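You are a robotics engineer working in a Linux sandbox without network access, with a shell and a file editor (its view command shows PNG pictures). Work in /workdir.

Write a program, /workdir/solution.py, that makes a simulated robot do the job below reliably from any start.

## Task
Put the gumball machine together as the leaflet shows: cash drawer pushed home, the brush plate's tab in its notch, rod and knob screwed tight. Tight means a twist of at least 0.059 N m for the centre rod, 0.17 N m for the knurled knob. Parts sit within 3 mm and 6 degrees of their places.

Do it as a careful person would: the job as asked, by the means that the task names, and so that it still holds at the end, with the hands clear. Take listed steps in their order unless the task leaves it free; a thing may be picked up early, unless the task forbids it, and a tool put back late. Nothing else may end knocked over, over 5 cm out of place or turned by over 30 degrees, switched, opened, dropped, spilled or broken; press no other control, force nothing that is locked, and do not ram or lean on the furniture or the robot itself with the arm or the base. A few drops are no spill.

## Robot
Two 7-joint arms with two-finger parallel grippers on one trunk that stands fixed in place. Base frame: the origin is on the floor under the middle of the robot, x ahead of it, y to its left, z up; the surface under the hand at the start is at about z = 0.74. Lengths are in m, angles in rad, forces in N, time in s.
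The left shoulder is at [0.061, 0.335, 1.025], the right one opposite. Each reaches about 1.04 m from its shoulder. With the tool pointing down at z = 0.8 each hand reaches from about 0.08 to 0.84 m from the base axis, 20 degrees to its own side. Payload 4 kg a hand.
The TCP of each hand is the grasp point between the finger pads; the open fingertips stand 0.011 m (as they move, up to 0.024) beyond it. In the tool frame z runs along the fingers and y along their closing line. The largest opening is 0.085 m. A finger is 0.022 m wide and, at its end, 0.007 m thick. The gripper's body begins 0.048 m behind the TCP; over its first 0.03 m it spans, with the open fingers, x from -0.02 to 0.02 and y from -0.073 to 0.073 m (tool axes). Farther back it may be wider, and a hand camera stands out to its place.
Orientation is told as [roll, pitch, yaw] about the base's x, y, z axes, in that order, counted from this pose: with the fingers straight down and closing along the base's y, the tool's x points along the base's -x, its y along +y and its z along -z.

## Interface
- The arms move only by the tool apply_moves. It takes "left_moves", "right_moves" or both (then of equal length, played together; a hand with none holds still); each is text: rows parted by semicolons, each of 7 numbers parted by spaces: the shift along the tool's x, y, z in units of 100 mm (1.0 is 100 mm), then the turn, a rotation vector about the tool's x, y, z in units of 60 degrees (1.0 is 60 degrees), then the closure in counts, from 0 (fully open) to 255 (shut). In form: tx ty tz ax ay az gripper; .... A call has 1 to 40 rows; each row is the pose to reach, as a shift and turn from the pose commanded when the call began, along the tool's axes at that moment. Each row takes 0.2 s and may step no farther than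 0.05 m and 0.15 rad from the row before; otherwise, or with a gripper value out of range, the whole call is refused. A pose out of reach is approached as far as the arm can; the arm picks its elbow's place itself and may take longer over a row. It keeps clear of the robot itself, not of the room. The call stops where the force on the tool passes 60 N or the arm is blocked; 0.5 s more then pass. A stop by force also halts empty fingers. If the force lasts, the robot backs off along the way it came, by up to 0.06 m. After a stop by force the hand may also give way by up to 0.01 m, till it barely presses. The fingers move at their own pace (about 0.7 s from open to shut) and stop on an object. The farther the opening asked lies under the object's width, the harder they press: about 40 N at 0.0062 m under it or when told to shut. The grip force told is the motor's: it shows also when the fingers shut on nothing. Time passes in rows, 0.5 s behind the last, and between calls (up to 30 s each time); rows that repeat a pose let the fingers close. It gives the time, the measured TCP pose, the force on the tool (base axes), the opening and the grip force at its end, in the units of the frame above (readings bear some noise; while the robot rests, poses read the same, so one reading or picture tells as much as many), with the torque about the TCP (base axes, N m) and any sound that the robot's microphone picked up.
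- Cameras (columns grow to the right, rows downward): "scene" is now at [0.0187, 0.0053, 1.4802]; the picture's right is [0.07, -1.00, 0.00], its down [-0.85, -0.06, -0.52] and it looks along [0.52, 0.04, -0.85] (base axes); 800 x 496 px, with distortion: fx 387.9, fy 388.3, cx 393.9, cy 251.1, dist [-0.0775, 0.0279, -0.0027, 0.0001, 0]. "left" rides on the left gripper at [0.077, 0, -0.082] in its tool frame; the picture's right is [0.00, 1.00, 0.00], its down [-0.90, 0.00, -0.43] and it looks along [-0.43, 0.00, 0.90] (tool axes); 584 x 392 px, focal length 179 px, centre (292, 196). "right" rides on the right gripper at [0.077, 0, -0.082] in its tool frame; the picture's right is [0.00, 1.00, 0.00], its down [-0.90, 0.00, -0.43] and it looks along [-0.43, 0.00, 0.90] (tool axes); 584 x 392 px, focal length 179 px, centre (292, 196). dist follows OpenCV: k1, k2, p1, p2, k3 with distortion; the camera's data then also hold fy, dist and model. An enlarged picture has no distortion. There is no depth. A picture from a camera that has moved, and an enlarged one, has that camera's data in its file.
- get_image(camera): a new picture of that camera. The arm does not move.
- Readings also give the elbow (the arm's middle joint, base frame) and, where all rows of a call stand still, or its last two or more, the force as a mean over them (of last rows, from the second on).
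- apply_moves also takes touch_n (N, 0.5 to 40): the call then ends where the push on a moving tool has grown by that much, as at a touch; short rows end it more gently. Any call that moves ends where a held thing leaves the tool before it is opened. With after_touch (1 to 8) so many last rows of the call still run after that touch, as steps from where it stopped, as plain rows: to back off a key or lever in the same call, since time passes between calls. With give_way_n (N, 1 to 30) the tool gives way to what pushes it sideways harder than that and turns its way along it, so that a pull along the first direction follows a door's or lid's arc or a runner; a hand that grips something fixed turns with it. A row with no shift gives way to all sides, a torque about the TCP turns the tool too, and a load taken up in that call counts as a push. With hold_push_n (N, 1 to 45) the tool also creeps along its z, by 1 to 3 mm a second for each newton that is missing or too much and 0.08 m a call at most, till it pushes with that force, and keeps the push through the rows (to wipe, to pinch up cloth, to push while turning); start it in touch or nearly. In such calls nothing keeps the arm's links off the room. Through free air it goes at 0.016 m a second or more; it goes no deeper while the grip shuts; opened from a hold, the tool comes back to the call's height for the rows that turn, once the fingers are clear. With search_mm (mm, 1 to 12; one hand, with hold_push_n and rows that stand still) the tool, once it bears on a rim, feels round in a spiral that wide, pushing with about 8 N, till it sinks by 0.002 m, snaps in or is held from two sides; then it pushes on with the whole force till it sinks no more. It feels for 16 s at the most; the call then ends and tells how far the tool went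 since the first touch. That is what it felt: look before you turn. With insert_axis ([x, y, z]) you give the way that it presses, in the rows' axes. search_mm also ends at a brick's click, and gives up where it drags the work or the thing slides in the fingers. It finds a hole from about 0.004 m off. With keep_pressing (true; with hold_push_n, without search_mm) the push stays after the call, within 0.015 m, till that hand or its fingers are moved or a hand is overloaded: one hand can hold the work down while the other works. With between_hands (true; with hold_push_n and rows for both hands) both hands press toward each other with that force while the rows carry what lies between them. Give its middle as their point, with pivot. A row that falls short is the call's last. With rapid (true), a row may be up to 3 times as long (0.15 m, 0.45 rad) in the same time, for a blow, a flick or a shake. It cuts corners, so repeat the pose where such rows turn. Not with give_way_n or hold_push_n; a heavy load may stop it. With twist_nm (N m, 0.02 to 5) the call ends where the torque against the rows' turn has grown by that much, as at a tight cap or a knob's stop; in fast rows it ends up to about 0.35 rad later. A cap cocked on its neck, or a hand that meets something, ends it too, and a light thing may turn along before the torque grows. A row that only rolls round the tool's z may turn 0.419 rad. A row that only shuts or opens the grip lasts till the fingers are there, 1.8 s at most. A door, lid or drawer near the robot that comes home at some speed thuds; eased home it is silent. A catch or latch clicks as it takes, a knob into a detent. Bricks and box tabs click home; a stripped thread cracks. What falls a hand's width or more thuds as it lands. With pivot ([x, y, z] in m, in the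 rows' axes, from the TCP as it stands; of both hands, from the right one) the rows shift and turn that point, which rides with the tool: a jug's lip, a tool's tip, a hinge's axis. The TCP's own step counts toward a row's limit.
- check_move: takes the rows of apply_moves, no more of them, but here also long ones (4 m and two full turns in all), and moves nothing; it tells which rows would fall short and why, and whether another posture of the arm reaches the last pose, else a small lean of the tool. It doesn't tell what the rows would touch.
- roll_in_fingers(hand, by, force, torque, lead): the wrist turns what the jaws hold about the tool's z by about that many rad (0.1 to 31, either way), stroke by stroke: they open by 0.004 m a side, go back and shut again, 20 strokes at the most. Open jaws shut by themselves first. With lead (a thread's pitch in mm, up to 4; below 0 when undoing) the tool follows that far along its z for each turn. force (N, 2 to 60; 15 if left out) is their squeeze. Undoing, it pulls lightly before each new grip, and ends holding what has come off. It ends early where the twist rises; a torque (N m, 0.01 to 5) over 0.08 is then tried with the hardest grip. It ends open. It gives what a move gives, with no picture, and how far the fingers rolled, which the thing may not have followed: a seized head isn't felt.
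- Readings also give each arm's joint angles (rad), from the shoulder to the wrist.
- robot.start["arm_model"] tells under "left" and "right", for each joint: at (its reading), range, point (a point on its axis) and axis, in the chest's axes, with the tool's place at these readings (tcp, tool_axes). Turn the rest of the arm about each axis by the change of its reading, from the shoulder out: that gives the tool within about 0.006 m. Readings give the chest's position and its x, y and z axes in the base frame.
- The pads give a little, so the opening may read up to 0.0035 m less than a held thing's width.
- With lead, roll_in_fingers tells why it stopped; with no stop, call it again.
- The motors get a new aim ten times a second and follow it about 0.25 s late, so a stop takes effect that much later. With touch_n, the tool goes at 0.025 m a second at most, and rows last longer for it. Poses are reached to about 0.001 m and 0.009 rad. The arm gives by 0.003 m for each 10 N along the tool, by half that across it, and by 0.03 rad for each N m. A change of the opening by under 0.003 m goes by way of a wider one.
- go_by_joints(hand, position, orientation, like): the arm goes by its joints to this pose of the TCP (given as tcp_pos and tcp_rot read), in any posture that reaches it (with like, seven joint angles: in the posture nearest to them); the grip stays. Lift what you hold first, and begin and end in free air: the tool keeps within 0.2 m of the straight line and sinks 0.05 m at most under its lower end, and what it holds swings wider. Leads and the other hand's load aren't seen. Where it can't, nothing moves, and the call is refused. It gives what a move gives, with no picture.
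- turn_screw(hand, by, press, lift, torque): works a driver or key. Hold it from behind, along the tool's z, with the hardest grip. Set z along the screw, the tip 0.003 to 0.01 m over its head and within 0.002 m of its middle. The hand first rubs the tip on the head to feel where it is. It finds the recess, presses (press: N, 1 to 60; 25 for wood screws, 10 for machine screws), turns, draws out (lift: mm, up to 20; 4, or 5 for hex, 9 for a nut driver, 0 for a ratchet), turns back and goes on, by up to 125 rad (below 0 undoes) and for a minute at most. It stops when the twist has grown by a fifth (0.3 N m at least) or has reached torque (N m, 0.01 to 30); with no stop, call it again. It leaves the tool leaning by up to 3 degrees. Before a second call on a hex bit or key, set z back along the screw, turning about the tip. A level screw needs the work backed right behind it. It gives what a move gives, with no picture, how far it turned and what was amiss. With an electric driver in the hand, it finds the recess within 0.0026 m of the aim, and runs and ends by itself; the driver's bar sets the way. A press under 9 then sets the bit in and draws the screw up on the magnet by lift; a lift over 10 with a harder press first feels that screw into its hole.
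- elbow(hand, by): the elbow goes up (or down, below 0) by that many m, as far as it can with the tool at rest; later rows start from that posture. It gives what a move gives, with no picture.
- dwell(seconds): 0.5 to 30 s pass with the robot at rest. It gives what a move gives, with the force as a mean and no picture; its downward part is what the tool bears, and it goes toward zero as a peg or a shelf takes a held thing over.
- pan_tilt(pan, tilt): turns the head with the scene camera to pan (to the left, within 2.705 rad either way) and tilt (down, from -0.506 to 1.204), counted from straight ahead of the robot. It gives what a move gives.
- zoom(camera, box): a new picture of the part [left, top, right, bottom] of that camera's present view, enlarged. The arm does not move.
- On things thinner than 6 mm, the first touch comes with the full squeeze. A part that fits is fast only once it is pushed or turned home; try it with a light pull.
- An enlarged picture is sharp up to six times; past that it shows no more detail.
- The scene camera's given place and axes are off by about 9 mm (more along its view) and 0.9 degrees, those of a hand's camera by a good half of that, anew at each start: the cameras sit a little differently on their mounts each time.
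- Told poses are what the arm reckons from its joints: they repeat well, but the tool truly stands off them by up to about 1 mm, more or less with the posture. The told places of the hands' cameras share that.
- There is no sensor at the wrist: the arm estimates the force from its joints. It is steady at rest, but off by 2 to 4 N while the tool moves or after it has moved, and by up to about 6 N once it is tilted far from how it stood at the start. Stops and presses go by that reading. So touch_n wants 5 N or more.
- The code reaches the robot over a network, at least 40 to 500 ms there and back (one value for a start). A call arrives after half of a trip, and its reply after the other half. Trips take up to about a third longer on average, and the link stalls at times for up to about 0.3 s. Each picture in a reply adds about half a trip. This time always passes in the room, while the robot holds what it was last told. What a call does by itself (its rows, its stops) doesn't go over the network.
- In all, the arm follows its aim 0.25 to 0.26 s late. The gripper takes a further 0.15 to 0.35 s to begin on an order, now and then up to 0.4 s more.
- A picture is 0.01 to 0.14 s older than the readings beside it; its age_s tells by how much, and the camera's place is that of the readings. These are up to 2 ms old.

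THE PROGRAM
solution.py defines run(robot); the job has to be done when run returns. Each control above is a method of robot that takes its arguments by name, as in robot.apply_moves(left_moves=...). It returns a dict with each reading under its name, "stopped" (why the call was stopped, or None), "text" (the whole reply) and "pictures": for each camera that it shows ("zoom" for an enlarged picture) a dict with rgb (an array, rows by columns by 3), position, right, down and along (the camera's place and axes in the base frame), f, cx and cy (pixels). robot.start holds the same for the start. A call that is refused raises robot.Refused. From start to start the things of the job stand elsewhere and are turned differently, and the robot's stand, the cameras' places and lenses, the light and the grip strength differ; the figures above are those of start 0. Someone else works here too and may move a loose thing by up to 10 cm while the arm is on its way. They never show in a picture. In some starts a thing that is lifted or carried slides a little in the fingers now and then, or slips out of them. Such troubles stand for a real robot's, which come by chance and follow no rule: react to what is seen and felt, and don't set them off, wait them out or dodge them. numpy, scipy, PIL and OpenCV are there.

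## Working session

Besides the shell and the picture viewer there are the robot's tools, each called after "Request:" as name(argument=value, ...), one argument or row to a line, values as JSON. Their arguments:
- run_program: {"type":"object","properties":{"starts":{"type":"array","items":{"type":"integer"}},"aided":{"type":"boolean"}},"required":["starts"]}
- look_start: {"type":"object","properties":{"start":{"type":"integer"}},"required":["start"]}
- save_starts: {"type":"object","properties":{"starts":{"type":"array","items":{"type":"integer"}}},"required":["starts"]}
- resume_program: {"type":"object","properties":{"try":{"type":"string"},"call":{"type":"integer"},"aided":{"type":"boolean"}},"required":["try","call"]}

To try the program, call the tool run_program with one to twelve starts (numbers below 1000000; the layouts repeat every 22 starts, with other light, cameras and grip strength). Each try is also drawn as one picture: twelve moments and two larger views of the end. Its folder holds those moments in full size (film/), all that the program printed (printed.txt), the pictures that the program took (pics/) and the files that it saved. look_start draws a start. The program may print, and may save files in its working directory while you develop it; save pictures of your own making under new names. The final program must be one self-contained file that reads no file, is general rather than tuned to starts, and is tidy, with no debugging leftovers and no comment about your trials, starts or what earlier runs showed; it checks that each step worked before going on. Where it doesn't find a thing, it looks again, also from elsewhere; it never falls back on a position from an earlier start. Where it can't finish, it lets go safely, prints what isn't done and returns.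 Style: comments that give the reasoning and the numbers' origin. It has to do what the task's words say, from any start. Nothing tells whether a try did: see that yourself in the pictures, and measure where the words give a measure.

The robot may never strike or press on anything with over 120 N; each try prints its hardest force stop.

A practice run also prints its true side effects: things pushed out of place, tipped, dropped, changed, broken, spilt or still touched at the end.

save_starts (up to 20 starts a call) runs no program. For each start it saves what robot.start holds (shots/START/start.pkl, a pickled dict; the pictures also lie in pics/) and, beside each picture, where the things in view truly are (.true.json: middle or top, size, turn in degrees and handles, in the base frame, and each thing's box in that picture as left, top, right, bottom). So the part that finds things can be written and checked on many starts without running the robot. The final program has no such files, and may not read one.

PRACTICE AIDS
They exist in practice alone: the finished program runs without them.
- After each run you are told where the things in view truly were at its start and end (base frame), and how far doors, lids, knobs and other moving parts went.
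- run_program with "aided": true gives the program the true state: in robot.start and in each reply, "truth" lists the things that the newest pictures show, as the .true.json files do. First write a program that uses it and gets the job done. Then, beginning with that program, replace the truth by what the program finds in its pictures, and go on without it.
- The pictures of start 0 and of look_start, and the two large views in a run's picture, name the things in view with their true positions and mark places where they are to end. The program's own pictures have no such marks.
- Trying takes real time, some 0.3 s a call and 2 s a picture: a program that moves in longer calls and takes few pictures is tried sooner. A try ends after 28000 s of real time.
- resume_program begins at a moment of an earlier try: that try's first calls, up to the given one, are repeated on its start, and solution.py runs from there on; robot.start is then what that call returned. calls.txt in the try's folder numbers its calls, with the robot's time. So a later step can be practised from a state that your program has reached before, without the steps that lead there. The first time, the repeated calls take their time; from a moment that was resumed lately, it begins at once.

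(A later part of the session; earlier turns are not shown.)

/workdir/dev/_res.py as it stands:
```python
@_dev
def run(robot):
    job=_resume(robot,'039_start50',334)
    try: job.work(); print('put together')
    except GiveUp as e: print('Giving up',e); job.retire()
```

View /workdir/pics/m1.png

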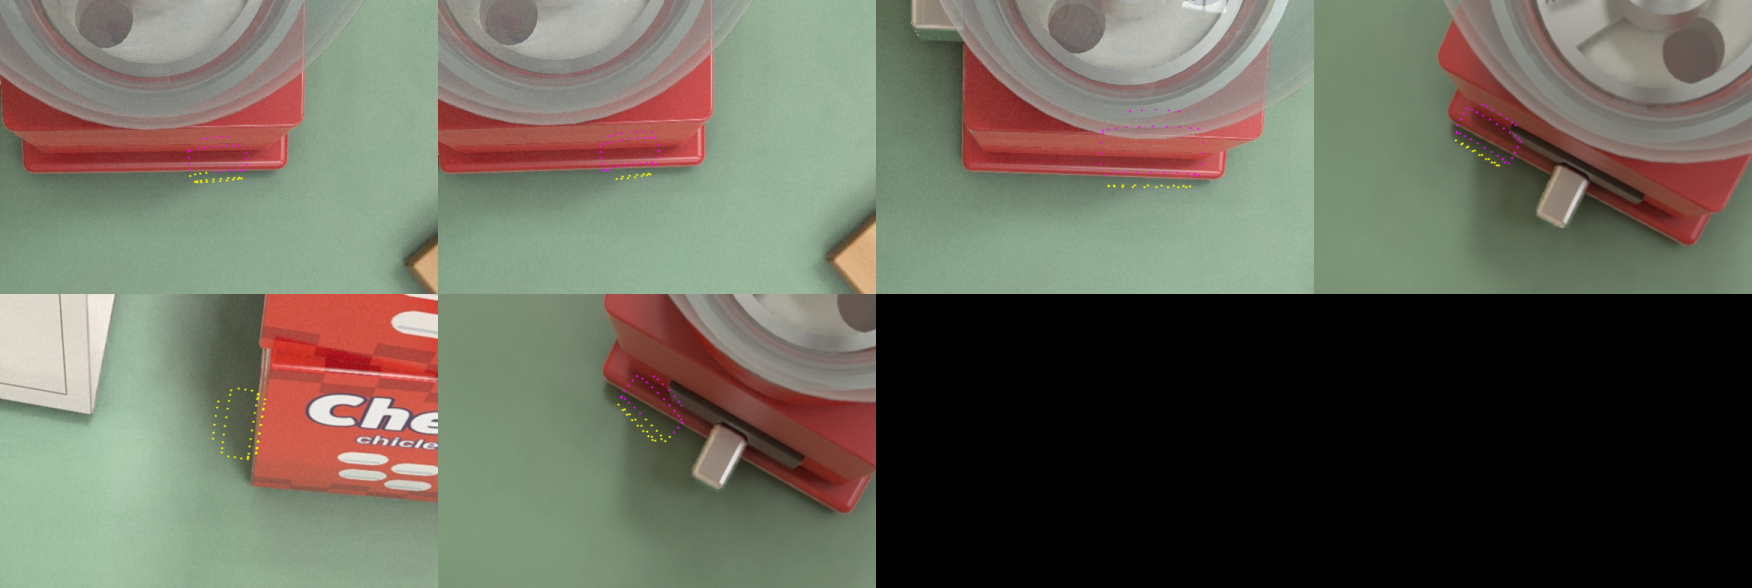

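```bash
cd /workdir; ls; ls src dev | head -100; wc -l src/*; cat dev/mk.sh; cat dev/mkres.sh
```

```text
dev
pics
runs
shots
solution.py
src
start0
dev:
_res.py
d1.py
e1.py
e10.py
e11.py
e12.py
e2.py
e3.py
e4.py
e5.py
e6.py
e7.py
e8.py
e9.py
ed.py
edit_a.py
edit_b.py
edit_c.py
edit_d.py
edit_e.py
edit_f.py
edit_g.py
edit_h.py
g1.py
g2.py
g3.py
g4.py
g5.py
hook.py
kin.py
lay.py
lib0.py
lib1.py
lib2.py
lv.py
maps.pkl
meas.py
mk.sh
mkres.sh
models.py
mos.py
p1.py
p2.py
src_021
src_031
src_039
src_mid
sum.sh
t1.py
t10.py
t2.py
t3.py
t4.py
t5.py
t6.py
t7.py
t8.py
t9.py
v1.py
v10.py
v11.py
v12.py
v13.py
v14.py
v15.py
v16.py
v17.py
v18.py
v19.py
v2.py
v20.py
v21.py
v22.py
v23.py
v3.py
v4.py
v5.py
v6.py
v7.py
v8.py
v9.py
vt.py
x1.py
x2.py
x3.py
x4.py
x5.py
x5k.py
x6.py
x7.py
x8.py
x9.py

src:
s1_base.py
s2_shapes.py
s3_view.py
s4_find.py
s5_arm.py
   107 src/s1_base.py
   198 src/s2_shapes.py
   226 src/s3_view.py
   166 src/s4_find.py
   256 src/s5_arm.py
   457 src/s6_plan.py
   336 src/s7_scout.py
   439 src/s8_job.py
  2185 total
#!/bin/sh
cd /workdir; cat src/s?_*.py > solution.py; [ "$1" = final ] || cat dev/hook.py $1 >> solution.py; python3 -m pyflakes solution.py 2>/dev/null; python3 -c "import solution"; wc -l solution.py
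#!/bin/sh
# dev/mkres.sh RUN CALL [extra.py] : resume job.work() from that call
cd /workdir; cat > dev/_res.py <<F
@_dev
def run(robot):
    job=_resume(robot,'$1',$2)
    try: job.work(); print('put together')
    except GiveUp as e: print('Giving up',e); job.retire()
F
sh dev/mk.sh "$3 dev/_res.py"
```

```bash
cd /workdir; cat src/s1* src/s2* src/s3*
```

```text
"""Puts the gumball machine together.

The leaflet's order is drawer, wheel, brush plate, rod, globe, top ring, lid, knob.

Seeing:   every part is a small model of its edges. The scene camera finds the parts roughly.
          The hand cameras, whose mounts are first measured on a part, fit the edges to a few
          tenths of a millimetre: on the table, in the fingers and on the machine.
Planning: for each part a hand, a grip and a way are chosen that are in reach and clear of the
          other things. Where there is none, the part is first set down at a better place. The
          body is brought nearer if a hand could not work over it.
Mounting: parts go on by touch. Depth and a picture have to agree that a part is home before
          the next one is fetched.
Mishaps:  a part that has been moved, or has slipped out of the fingers, is looked for again. If
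          it has tipped over, it is stood up before it is mounted.

Lengths are in m and angles in rad, but for the part models, which are in mm.
"""
from collections import namedtuple
from contextlib import suppress
from copy import copy
from functools import cached_property
from itertools import product

import cv2
import numpy as np
from scipy.optimize import least_squares
from scipy.spatial.transform import Rotation

TABLE = 0.740       # height of the table top
MM = 0.001
UP = np.array([0.0, 0.0, 1.0])
LEVEL = 0.045       # a part that leans less counts as level: under half of the 6 degrees allowed
TIPPED = 0.6        # one that leans more has tipped over
norm = np.linalg.norm


class Setback(Exception):
    """A step has failed, and may be tried again after a new look. lost: a thing whose place is no
    longer known. dropped: its last frame, if it may have fallen or tipped from there."""

    def __init__(self, text, lost=None, dropped=None):
        super().__init__(text)
        self.lost, self.dropped = lost, dropped


class GiveUp(Exception):
    """The job cannot go on."""


def wrap(angle, period=2 * np.pi):
    return (angle + period / 2) % period - period / 2


def unit(angle):
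    """The level direction at this angle (or directions, at these angles)."""
    return np.stack([np.cos(angle), np.sin(angle), np.zeros_like(angle)], axis=-1)


def spin(rotvec):
    return cv2.Rodrigues(np.asarray(rotvec, float))[0]


def frame(origin, axes):
    result = np.eye(4)
    result[:3, :3], result[:3, 3] = axes, origin
    return result


def upright(xy, yaw=0.0, z=TABLE):
    """The frame of a part that stands level. Its origin is the middle of its foot."""
    return frame([xy[0], xy[1], z], spin(UP * yaw))


def moved(pose, change):
    """The frame, shifted by change[:3] and turned about its origin by change[3:] (base axes)."""
    return frame(pose[:3, 3] + change[:3], spin(change[3:]) @ pose[:3, :3])


def turned(pose, point, rotvec):
    """The frame, turned about this point."""
    return frame(point, spin(rotvec)) @ frame(-point, np.eye(3)) @ pose


def put(pose, points):
    return points @ pose[:3, :3].T + pose[:3, 3]


def yaw_of(pose):
    return np.arctan2(pose[1, 0] - pose[0, 1], pose[0, 0] + pose[1, 1])


def lean_of(pose):
    return np.arccos(np.clip(pose[2, 2], -1, 1))


def lying(pose):
    return TIPPED < lean_of(pose) < np.pi - TIPPED


def apart(a, b):
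    """The level distance between two frames."""
    return norm(a[:2, 3] - b[:2, 3])


def corners(x0, x1, y0, y1, z0, z1):
    return np.array(list(product((x0, x1), (y0, y1), (z0, z1))), float)


# ---------------------------------------------------------------- the parts

def arc(radius, z, first=0, last=360, step=3):
    """Points and directions of a level circle or a piece of one."""
    count = max(int(np.radians(last - first) * radius / step), (last - first) // 30, 2)
    angles = np.radians(first + (last - first) * (np.arange(count) + 0.5) / count)
    return np.c_[radius * unit(angles) + z * UP, unit(angles + np.pi / 2)]


def line(*stops, step=3):
    """Points and directions of straight edges from stop to stop."""
    pieces = []
    for a, b in zip(np.array(stops, float), np.array(stops[1:], float)):
        count = max(2, int(norm(b - a) / step))
        along = (np.arange(count)[:, None] + 1) / (count + 1)
        pieces.append(np.c_[a + (b - a) * along, np.tile((b - a) / norm(b - a), (count, 1))])
    return np.vstack(pieces)


def oblong(x0, x1, y0, y1, z):
    return line((x0, y0, z), (x1, y0, z), (x1, y1, z), (x0, y1, z), (x0, y0, z))


def hexagon(radius, z):
    return line(*(radius * unit(np.radians(30 + 60 * np.arange(7.0))) + z * UP), step=1.5)


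class Shape:
    """What a camera can see of a part, in the part's own frame.

    edges:  arcs and lines.
    walls:  (radius, bottom, top) of round walls, whose outline depends on the viewpoint.
    ball:   (radius, middle's height, bottom, top) of a round belly, likewise.
    bore:   the radius of a hole in the foot, which only shows from well below.
    tubes:  (inner radius, outer radius, bottom, top), and
    blocks: (x0, x1, y0, y1, bottom, top): the solids that hide edges behind them.
    period: the turn after which it looks the same; 0 for any turn.
    flip:   the x about which it looks nearly the same after half a turn, if any.
    colour: its class in View.colours, and patch: (radius, height) of a disc that shows it.
    falls:  the leans in which it may come to lie after a fall, and can be stood up from.
    faint:  how clearly its edges show, if less than those of the others.
    """

    def __init__(self, edges, walls=(), ball=None, bore=None, tubes=(), blocks=(), period=0.0,
                 flip=None, colour=None, patch=None, falls=(), faint=1.0):
        self.fixed, self.walls, self.ball, self.bore = np.vstack(edges), walls, ball, bore
        self.tubes, self.blocks, self.period = tubes, blocks, period
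        self.flip, self.colour, self.patch, self.faint = flip, colour, patch, faint
        circle = unit(np.arange(16) * np.pi / 8)
        self.solids = [corners(*block) * MM for block in blocks]
        self.solids += [np.r_[r * circle + low * UP, r * circle + high * UP] * MM
                        for *_, r, low, high in (*tubes, *walls * bool(ball))]
        if ball:
            radius, middle, low, high = ball
            self.solids.append(np.vstack([np.sqrt(radius ** 2 - (z - middle) ** 2) * circle + z * UP
                                          for z in np.linspace(low, high, 10)]) * MM)
        self.hull = np.vstack(self.solids)
        self.height = self.hull[:, 2].max()
        self.radius = norm(self.hull[:, :2], axis=1).max()
        self.middle = self.height / 2 * UP
        self.rests = [self.laid(spin([0, lean, 0])) for lean in (0, *falls)]
        # For planning, upright columns: middle x and y, half length and width, rounding, top.
        columns = [((x0 + x1) / 2, (y0 + y1) / 2, (x1 - x0) / 2, (y1 - y0) / 2, 0, top)
                   for x0, x1, y0, y1, _, top in blocks]
        columns += [(0, 0, 0, 0, r, top) for *_, r, _, top in (*tubes, *walls)]
        if ball:
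            columns += [(0, 0, 0, 0, ball[0] * np.cos(a), ball[1] + ball[0] * np.sin(a + 0.35))
                        for a in (0, 0.35, 0.7)]
        self.columns = np.array(columns) * MM

    def laid(self, axes):
        """The part's frame when it rests with these axes on the ground, its middle over the origin."""
        return frame(-axes @ self.middle * [1, 1, 0] - (self.hull @ axes[2]).min() * UP, axes)

    def ground(self, pose):
        """The level frame under the part's middle, at the height of its lowest point."""
        return upright(put(pose, self.middle), z=put(pose, self.hull)[:, 2].min())

    def spread(self, pose):
        """How far the part reaches over the ground from its middle."""
        return norm((put(pose, self.hull) - put(pose, self.middle))[:, :2], axis=1).max()

    def strip(self, direction, reach):
        """The shape without the edges that lie farther than this (mm) from its axis, that way."""
        shape = copy(self)
        shape.fixed = self.fixed[abs(self.fixed[:, :3] @ direction) < reach]
        return shape

    def edges(self, pose, camera):
        """The points and directions (own frame, m) of the edges that the camera's place sees."""
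        eye = (camera - pose[:3, 3]) @ pose[:3, :3] / MM
        found = [self.fixed]
        for radius, low, high in self.walls:
            if norm(eye[:2]) > radius:
                for side in (-1, 1):
                    foot = radius * unit(np.arctan2(eye[1], eye[0])
                                         + side * np.arccos(radius / norm(eye[:2])))
                    found.append(line(foot + low * UP, foot + high * UP))
        if self.ball:
            radius, middle, low, high = self.ball
            sight = eye - middle * UP
            share = radius / norm(sight)
            axes = np.linalg.svd(sight[None])[2][[1, 2, 0]]
            ring = arc(radius * np.sqrt(1 - share ** 2), 0)
            ring = np.c_[ring[:, :3] @ axes + sight * share ** 2 + middle * UP, ring[:, 3:] @ axes]
            found.append(ring[(ring[:, 2] > low) & (ring[:, 2] < high)])
        if self.bore and eye[2] < -0.4 * norm(eye):
            found.append(arc(self.bore, 0, step=1))
        found = np.vstack(found)
        rays = eye - found[:, :3]
        rays /= norm(rays, axis=1, keepdims=True)
        x, y, z = (found[:, None, :3] + rays[:, None] * np.geomspace(1.5, 130, 40)[:, None]).T
        r = np.hypot(x, y)
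        skin = 0.4      # so that an edge isn't hidden by the solid that it belongs to
        hidden = np.zeros(x.shape, bool)
        for inner, outer, low, high in self.tubes:
            hidden |= ((r > inner + skin * (inner > 0)) & (r < outer - skin)
                       & (z > low) & (z < high - skin))
        for x0, x1, y0, y1, low, high in self.blocks:
            hidden |= ((x > x0 + skin) & (x < x1 - skin) & (y > y0 + skin) & (y < y1 - skin)
                       & (z > low) & (z < high - skin))
        # An edge seen nearly end on is short in the picture, so its points are thinned out.
        crowded = np.arange(len(found)) * 0.618 % 1 > 1.5 * norm(np.cross(rays, found[:, 3:]), axis=1)
        found = found[~hidden.any(axis=0) & ~crowded]
        return found[:, :3] * MM, found[:, 3:]


# All sizes are measured in hand-camera pictures. Chrome sides mirror the table, so chrome parts
# are known mainly by their top edges.
SHAPES = dict(
    # The body's x points out of the drawer's slot, its -y to the notch and the coin handle.
    body=Shape([arc(48, 100.7), arc(42.6, 98.9),                                # chrome rim
                arc(37.3, 93.7, -80, 260),                                      # ledge, with the notch
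                oblong(-49.5, 49.5, -49.5, 49.5, 77.3), oblong(-57.2, 57.2, -57.2, 57.2, 11),
                line((49.5, -26.5, 13), (49.5, -26.5, 36), (49.5, 26.5, 36), (49.5, 26.5, 13)),   # slot
                line((-28.7, -52.8, 34), (28.7, -52.8, 34), (28.7, -52.8, 75.7),
                     (-28.7, -52.8, 75.7), (-28.7, -52.8, 34)),                 # coin plate
                oblong(-18.6, 18.6, -69.5, -62, 57.5)],                         # coin handle
               tubes=[(37.3, 48, 77, 94), (42.7, 48, 94, 100)],
               blocks=[(-57.5, 57.5, -57.5, 57.5, 0, 11), (-49.5, 49.5, -49.5, 49.5, 0, 77),
                       (-18.6, 18.6, -69.5, -62, 47, 57)],
               period=2 * np.pi, colour='red', patch=(55, 45)),
    # The drawer's x points to its handle.
    drawer=Shape([line((25.8, -24.7, 21.6), (-50, -24.7, 21.6)), line((25.8, 24.7, 21.6), (-50, 24.7, 21.6)),
                  line((-52, -22.7, 20), (-52, 22.7, 20)),
                  line((25.8, -22.1, 21.6), (-48, -22.1, 21.6), (-48, 22.1, 21.6), (25.8, 22.1, 21.6)),
                  line((25.8, -24.7, 0), (-52, -24.7, 0), (-52, 24.7, 0), (25.8, 24.7, 0)),
                  oblong(25.8, 28.3, -27.8, 27.8, 24.9),
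                  line((28.3, -27.8, 24.9), (28.3, -27.8, 0), (28.3, 27.8, 0), (28.3, 27.8, 24.9)),
                  line((28.3, -6, 20.4), (51, -6, 20.4), (51, 6, 20.4), (28.3, 6, 20.4))],
                 blocks=[(-52, 25.8, -24.7, 24.7, 0, 21), (25.8, 28.3, -27.8, 27.8, 0, 24.9),
                         (28.3, 52, -6, 6, 4, 20)],
                 period=2 * np.pi, flip=-12, colour='black', patch=(27, 12)),
    wheel=Shape([arc(36.55, 11), arc(36.55, 0), arc(12, 25.5), arc(7.4, 25.5)],
                tubes=[(0, 36.5, 0, 11), (7.4, 12, 11, 25.5)], colour='white', patch=(35, 11)),
    # The plate's -y points to its tab.
    plate=Shape([arc(36.4, 3, -80, 260), arc(32.2, 3, -18, 198), arc(16.5, 14.1), arc(12.4, 14.1),
                 line((-5.3, -36, 3), (-5.3, -42, 3), (5.3, -42, 3), (5.3, -36, 3)),
                 line((17, -6.1, 3), (30, -10.8, 3)), line((-17, -6.1, 3), (-30, -10.8, 3))],
                tubes=[(32.3, 36.4, 0, 3), (12.4, 16.5, 0, 14)],
                period=2 * np.pi, colour='pale', patch=(35, 3)),
    rod=Shape([arc(2, 135, step=0.6), hexagon(6.85, 106), hexagon(6.85, 0),
               *(line(6.85 * unit(a), 6.85 * unit(a) + 106 * UP, step=4) for a in np.radians(30 + 60 * np.arange(6)))],
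              walls=[(3, 107, 134)], tubes=[(0, 6.1, 0, 106), (0, 3, 106, 135)],
              period=np.pi / 3, colour='other', patch=(30, 115), falls=[np.pi / 2], faint=0.8),
    block=Shape([oblong(-35, 35, -30, 30, 11.7), oblong(-35, 35, -30, 30, 0)],
                blocks=[(-35, 35, -30, 30, 0, 11.7)], period=np.pi, colour='wood', patch=(32, 12)),
    # A globe that has tipped over rests anywhere on its belly, at most till its neck touches.
    globe=Shape([arc(26.1, 111.5), arc(23, 113), arc(39, 0.3)],
                walls=[(41.5, 0, 8), (26.1, 100, 113)], ball=(57.7, 47.8, 8, 98),
                colour='glass', patch=(52, 48), falls=[1.27, 1.59, 1.9, 2.16], faint=0.8),
    ring=Shape([arc(29.8, 13), arc(29.8, 0), arc(21.9, 13), arc(12, 13), arc(8.1, 13)],
               walls=[(29.8, 0, 13)], tubes=[(22, 29.8, 0, 13)], colour='black', patch=(29, 10)),
    lid=Shape([arc(33.9, 5.9), arc(33.9, 0), arc(11, 26), arc(3.6, 26)],
              tubes=[(0, 34, 0, 6), (0, 29, 6, 11), (0, 21, 11, 15), (0, 11, 15, 26)],
              colour='red', patch=(33, 8)),
    knob=Shape([arc(12.28, 4.1), arc(12.28, 14.1), arc(10.45, 16.9), arc(8, 0)],
               walls=[(12.28, 4.1, 14.1)], bore=3.15,
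               tubes=[(0, 8, 0, 4.6), (0, 12.3, 4.1, 14.1), (0, 10.5, 13.6, 17.3)],
               colour='pale', patch=(11, 16), falls=[np.pi / 2, np.pi]))
# What still shows of a part once it is in the machine.
MOUNTED = dict(
    SHAPES,
    drawer=Shape([oblong(25.8, 28.3, -27.8, 27.8, 24.9),
                  line((28.3, -27.8, 24.9), (28.3, -27.8, 0), (28.3, 27.8, 0), (28.3, 27.8, 24.9)),
                  line((28.3, -6, 20.4), (51, -6, 20.4), (51, 6, 20.4), (28.3, 6, 20.4))],
                 blocks=[(25.8, 28.3, -27.8, 27.8, 0, 24.9), (28.3, 52, -6, 6, 4, 20)], period=2 * np.pi),
    wheel=Shape([arc(36.55, 11), arc(12, 25.5), arc(7.4, 25.5)],
                tubes=[(7.4, 12, 11, 25.5), (37.3, 48, 0, 16), (42.7, 48, 16, 22)]),
    rod=Shape([arc(2, 135, step=1), hexagon(6.85, 106)], walls=[(3, 107, 134)],
              tubes=[(0, 6.1, 0, 106), (0, 3, 106, 135)], period=np.pi / 3, faint=0.7))
# The top of the body's coin handle, and the air on both sides of it.
HANDLE, FLANKS = (Shape([line((x0, y, 57.5), (x1, y, 57.5)) for x0, x1 in spans for y in (-64, -66, -68)],
                        tubes=SHAPES['body'].tubes, blocks=SHAPES['body'].blocks[:2])
                  for spans in ([(-17, 17)], [(-34, -22), (22, 34)]))
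PEG = 0.012     # the rod stands this high on its block


# ---------------------------------------------------------------- pictures

def ramp(value, low, high):
    return np.clip((value - low) / (high - low), 0, 1)


def camera_of(picture):
    return frame(picture['position'], np.array([picture['right'], picture['down'], picture['along']]).T)


def zoom_box(picture, camera, points):
    """The part of a camera's whole picture that shows these points, at most six times enlarged."""
    size = np.array(picture['rgb'].shape[1::-1])
    local = put(np.linalg.inv(camera), points)
    pixels = local[:, :2] / np.maximum(local[:, 2:], 0.02) * picture['f'] + [picture['cx'], picture['cy']]
    low, high = np.clip([pixels.min(axis=0), pixels.max(axis=0)], 0, size)
    extent = size * np.clip(((high - low) / size).max(), 1 / 6, 1)
    corner = np.clip((low + high - extent) / 2, 0, size - extent)
    return [int(value) for value in (*corner, *(corner + extent))]


class View:
    """A picture without distortion. mount corrects the told frame of its camera: a shift and a
    turn, both in the camera's axes."""

    def __init__(self, picture, told, mount):
        self.rgb, self.told, self.focal = picture['rgb'], told, picture['f']
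        self.centre = np.array([picture['cx'], picture['cy']]) - 0.5
        self.size = np.array(self.rgb.shape[1::-1])
        # blind: what is never of account in this view, such as the fingers. hidden: what isn't now.
        self.hidden = self.blind = np.zeros(self.rgb.shape[:2], np.uint8)
        self.fields = {}
        self.remount(mount)

    def remount(self, mount):
        camera = self.told @ frame(mount[:3], spin(mount[3:]))
        self.eye, self.axes = camera[:3, 3], camera[:3, :3]

    def pixels(self, points):
        local = (points - self.eye) @ self.axes
        return local[..., :2] / np.maximum(local[..., 2:], 0.005) * self.focal + self.centre

    def scale(self, pose, points):
        """Pixels for each metre, at these points of a part."""
        middle = put(pose, points.sum(axis=0) / max(len(points), 1))
        return self.focal / max((middle - self.eye) @ self.axes[:, 2], 0.04)

    def inside(self, pixels):
        return ((pixels > 2) & (pixels < self.size - 3)).all(axis=-1)

    def sample(self, image, pixels):
        """The image's values at these pixels; 0 outside it."""
        u, v = np.moveaxis(np.rint(np.clip(pixels, 0, self.size - 1)).astype(int), -1, 0)
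        return image[v, u] * self.inside(pixels)

    def outline(self, pose, solids, margin=2):
        """A mask of what these convex solids cover."""
        mask = np.zeros_like(self.hidden)
        for solid in solids:
            hull = cv2.convexHull(np.clip(self.pixels(put(pose, solid)), -2e4, 2e4).astype(np.int32))
            cv2.fillConvexPoly(mask, hull, 1)
        return cv2.dilate(mask, np.ones((2 * margin + 1,) * 2, np.uint8))

    def cover(self, things, margin=2):
        """A mask of what these things (name: frame) cover, with so many pixels round them, and at
        least the 2.5 mm that their outlines blur in a close view."""
        mask = np.zeros_like(self.hidden)
        for name, pose in things.items():
            shape = SHAPES[name]
            mask |= self.outline(pose, shape.solids, max(margin, round(0.0025 * self.scale(pose, shape.hull))))
        return mask

    def hide(self, things):
        """From now on, these things (name: frame) are left out of account."""
        self.hidden = self.blind | self.cover(things)

    def focus(self, pose, things):
        """Hides what stands before this frame. The globe can be seen through."""
        eye = upright(self.eye)
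        self.hide({name: other for name, other in things.items()
                   if name != 'globe' and apart(other, pose) > 0.03 and apart(other, eye) < apart(pose, eye)})

    @cached_property
    def channels(self):
        """Light and two hues. Logarithms make contrasts independent of the light. Red counts
        double: glass and chrome differ from the green table by little else."""
        red, green, blue = np.log(self.rgb.astype(np.float32) + 16).transpose(2, 0, 1)
        return np.dstack([(red + green + blue) / 3, 2 * (red - green), blue - green])

    @cached_property
    def colours(self):
        """How much each pixel belongs to each class of colour, from 0 to 1. All is taken against
        the table's own colour, which takes out the light and the camera's cast."""
        smooth = cv2.GaussianBlur(self.channels, (0, 0), 1.2)
        greenness = -smooth[..., 1] / 2 - smooth[..., 2]
        table = np.median(smooth[greenness > 0.7 * np.percentile(greenness, 97)], axis=0)
        light, red, blue = (smooth - table).transpose(2, 0, 1)
        red = red / 2
        other = ramp(np.hypot(red, blue), 0.06, 0.14)
        pale = other * ramp(-red, -0.75, -0.6) * ramp(blue, -0.1, 0.0)
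        return dict(other=other, pale=pale, glass=ramp(red + blue, 0.03, 0.12),
                    red=ramp(red, 0.8, 1.0),
                    wood=ramp(red, 0.4, 0.5) * ramp(-blue, 0.0, 0.1) * ramp(-red, -1.1, -0.9),
                    black=pale * ramp(-light, 0.3, 0.6),
                    white=pale * ramp(light, 0.05, 0.25))

    def field(self, blur):
        """The edges at this scale, as complex numbers: the size tells how clear an edge is (0 to
        1), the phase is twice its normal's angle, so it doesn't matter which side is lighter."""
        blur = 2 ** (round(2 * np.log2(max(blur, 1))) / 2)
        if blur not in self.fields:
            smooth = cv2.GaussianBlur(self.channels, (0, 0), blur)
            gx, gy = (cv2.Sobel(smooth, -1, i, 1 - i, scale=blur / 8) for i in (1, 0))
            xx, yy, xy = (gx * gx).sum(axis=2), (gy * gy).sum(axis=2), (gx * gy).sum(axis=2)
            peak = cv2.dilate(xx + yy, np.ones((2 * int(blur) + 1,) * 2, np.uint8))
            grain = 3 * np.median((xx + yy)[::4, ::4]) + 0.012 ** 2
            self.fields[blur] = (xx - yy + 2j * xy) / (peak + grain)
        return self.fields[blur]

    def project(self, shape, pose):
        """The shape's visible edge points (own frame), their pixels and the edges' normals."""
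        points, directions = shape.edges(pose, self.eye)
        pixels = self.pixels(put(pose, points))
        along = self.pixels(put(pose, points + 1e-4 * directions)) - pixels
        normals = along[:, ::-1] * [1, -1] / (norm(along, axis=1, keepdims=True) + 1e-9)
        return points, pixels, normals

    def search(self, shape, poses, shifts, step):
        """The best of these frames with any of these shifts, which lie a step apart."""
        best, field = (-np.inf, poses[0]), None
        for pose in poses:
            points, _, normals = self.project(shape, pose)
            if field is None:
                field = self.field(0.7 * step * self.scale(pose, points))
            pixels = self.pixels(put(pose, points) + shifts[:, None])
            clear = (self.sample(field, pixels) * (normals @ [1, -1j]) ** 2).real
            score = ((clear - 0.2) * self.sample(1 - self.hidden, pixels)).sum(axis=1)
            if score.max() > best[0]:
                best = (score.max(), moved(pose, np.r_[shifts[score.argmax()], 0, 0, 0]))
        return best[1]

    def clearness(self, shape, pose):
        """For each edge point of the shape: how clear its edge is, and whether it is in sight."""
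        points, pixels, normals = self.project(shape, pose)
        shown = self.sample(1 - self.hidden, pixels)
        field = self.field(0.5 * MM * self.scale(pose, points))
        return (self.sample(field, pixels) * (normals @ [1, -1j]) ** 2).real * shown, shown

    def match(self, shape, pose):
        """How clearly the picture shows the shape's edges there, and what share of them it could
        show; both from 0 to 1."""
        clear, shown = self.clearness(shape, pose)
        return clear.sum() / max(shown.sum(), 12) / shape.faint, shown.sum() / max(len(shown), 1)

    def evidence(self, shape, pose):
        """An edge that shows speaks for the frame, one that should and doesn't against it."""
        clear, shown = self.clearness(shape, pose)
        return (clear - 0.25 * shown).sum()

    def bareness(self, shape, pose, others):
        """The share of bare table in a band round the shape, where no other things cover it."""
        inner, outer = (self.outline(pose, shape.solids, round(width * self.scale(pose, shape.hull)))
                        for width in (0.003, 0.009))
        band = outer > (inner | self.blind | self.cover(others, 6))
        return 1 - self.colours['other'][band].sum() / max(band.sum(), 1)

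    def best(self, shape, poses):
        return max(poses, key=lambda pose: self.evidence(shape, pose))

    def snap(self, shape, pose, reach):
        """For the shape's edge points, the clearest edges within reach: points, pixels, normals."""
        points, pixels, normals = self.project(shape, pose)
        keep = self.sample(1 - self.hidden, pixels) > 0
        points, pixels, normals = points[keep], pixels[keep], normals[keep]
        if not len(points):
            return points, pixels, normals
        reach = max(reach * self.scale(pose, points), 1.5)
        across = np.arange(-np.ceil(reach) - 1.5, np.ceil(reach) + 1.6, 0.5)
        profile = 0
        for along in (-3, -1.5, 0, 1.5, 3):
            grid = ((pixels + along * normals[:, ::-1] * [1, -1])[:, None]
                    + across[:, None] * normals[:, None]).astype(np.float32)
            profile = profile + cv2.remap(self.channels, grid[..., 0], grid[..., 1], cv2.INTER_LINEAR,
                                          borderMode=cv2.BORDER_REPLICATE) / 5
        slope = norm(profile[:, 4:] + profile[:, 3:-1] - profile[:, 1:-3] - profile[:, :-4], axis=2)
        across = across[2:-2]
        left, middle, right = slope[:, :-2], slope[:, 1:-1], slope[:, 2:]
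        peaks = np.sqrt(middle) * ((middle >= left) & (middle > right) & (middle > 0.03))
        peaks *= np.exp(-(across[1:-1] / reach) ** 2)
        pick = np.arange(len(points)), peaks.argmax(axis=1)
        bend = np.minimum(left[pick] - 2 * middle[pick] + right[pick], -1e-6)
        offset = across[1:-1][pick[1]] + 0.25 * (left[pick] - right[pick]) / bend
        keep = peaks[pick] > 0
        return points[keep], (pixels + offset[:, None] * normals)[keep], normals[keep]

    def misses(self, pose, snapped):
        """By how many mm the shape's edges miss the snapped ones."""
        points, pixels, normals = snapped
        miss = ((self.pixels(put(pose, points)) - pixels) * normals).sum(axis=1)
        return miss / (self.scale(pose, points) * MM)

    def fit(self, shape, pose, freedom, reaches=(2.5, 1.5, 0.8, 0.6)):
        """The frame that lays the shape's edges on the picture's. freedom: the directions, as rows
        of shift and turn, in which it may change."""
        # Unknowns of like size: 1 is a mm, or a turn that moves the part's rim by about that.
        freedom = np.asarray(freedom, float) * [MM, MM, MM, 0.02, 0.02, 0.02]
        for reach in reaches:
            snapped = self.snap(shape, pose, reach * MM)
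            if len(snapped[0]) < 8:
                break
            change = solve(lambda x: self.misses(moved(pose, x @ freedom), snapped),
                           len(freedom), reach / 3)
            pose = moved(pose, change @ freedom)
        return pose


def solve(misses, count, tolerance):
    """Least squares from zero, with little weight on misses far over the tolerance. A weak pull
    toward zero keeps unknowns at rest that the picture doesn't tell."""
    return least_squares(lambda x: np.r_[misses(x), 0.03 * x], np.zeros(count), loss='cauchy',
                         f_scale=tolerance, xtol=1e-4, ftol=1e-5, max_nfev=30).x


SLIDE, TURN, LIFT, LEAN = np.eye(6)[[0, 1]], np.eye(6)[[5]], np.eye(6)[[2]], np.eye(6)[[3, 4]]
```

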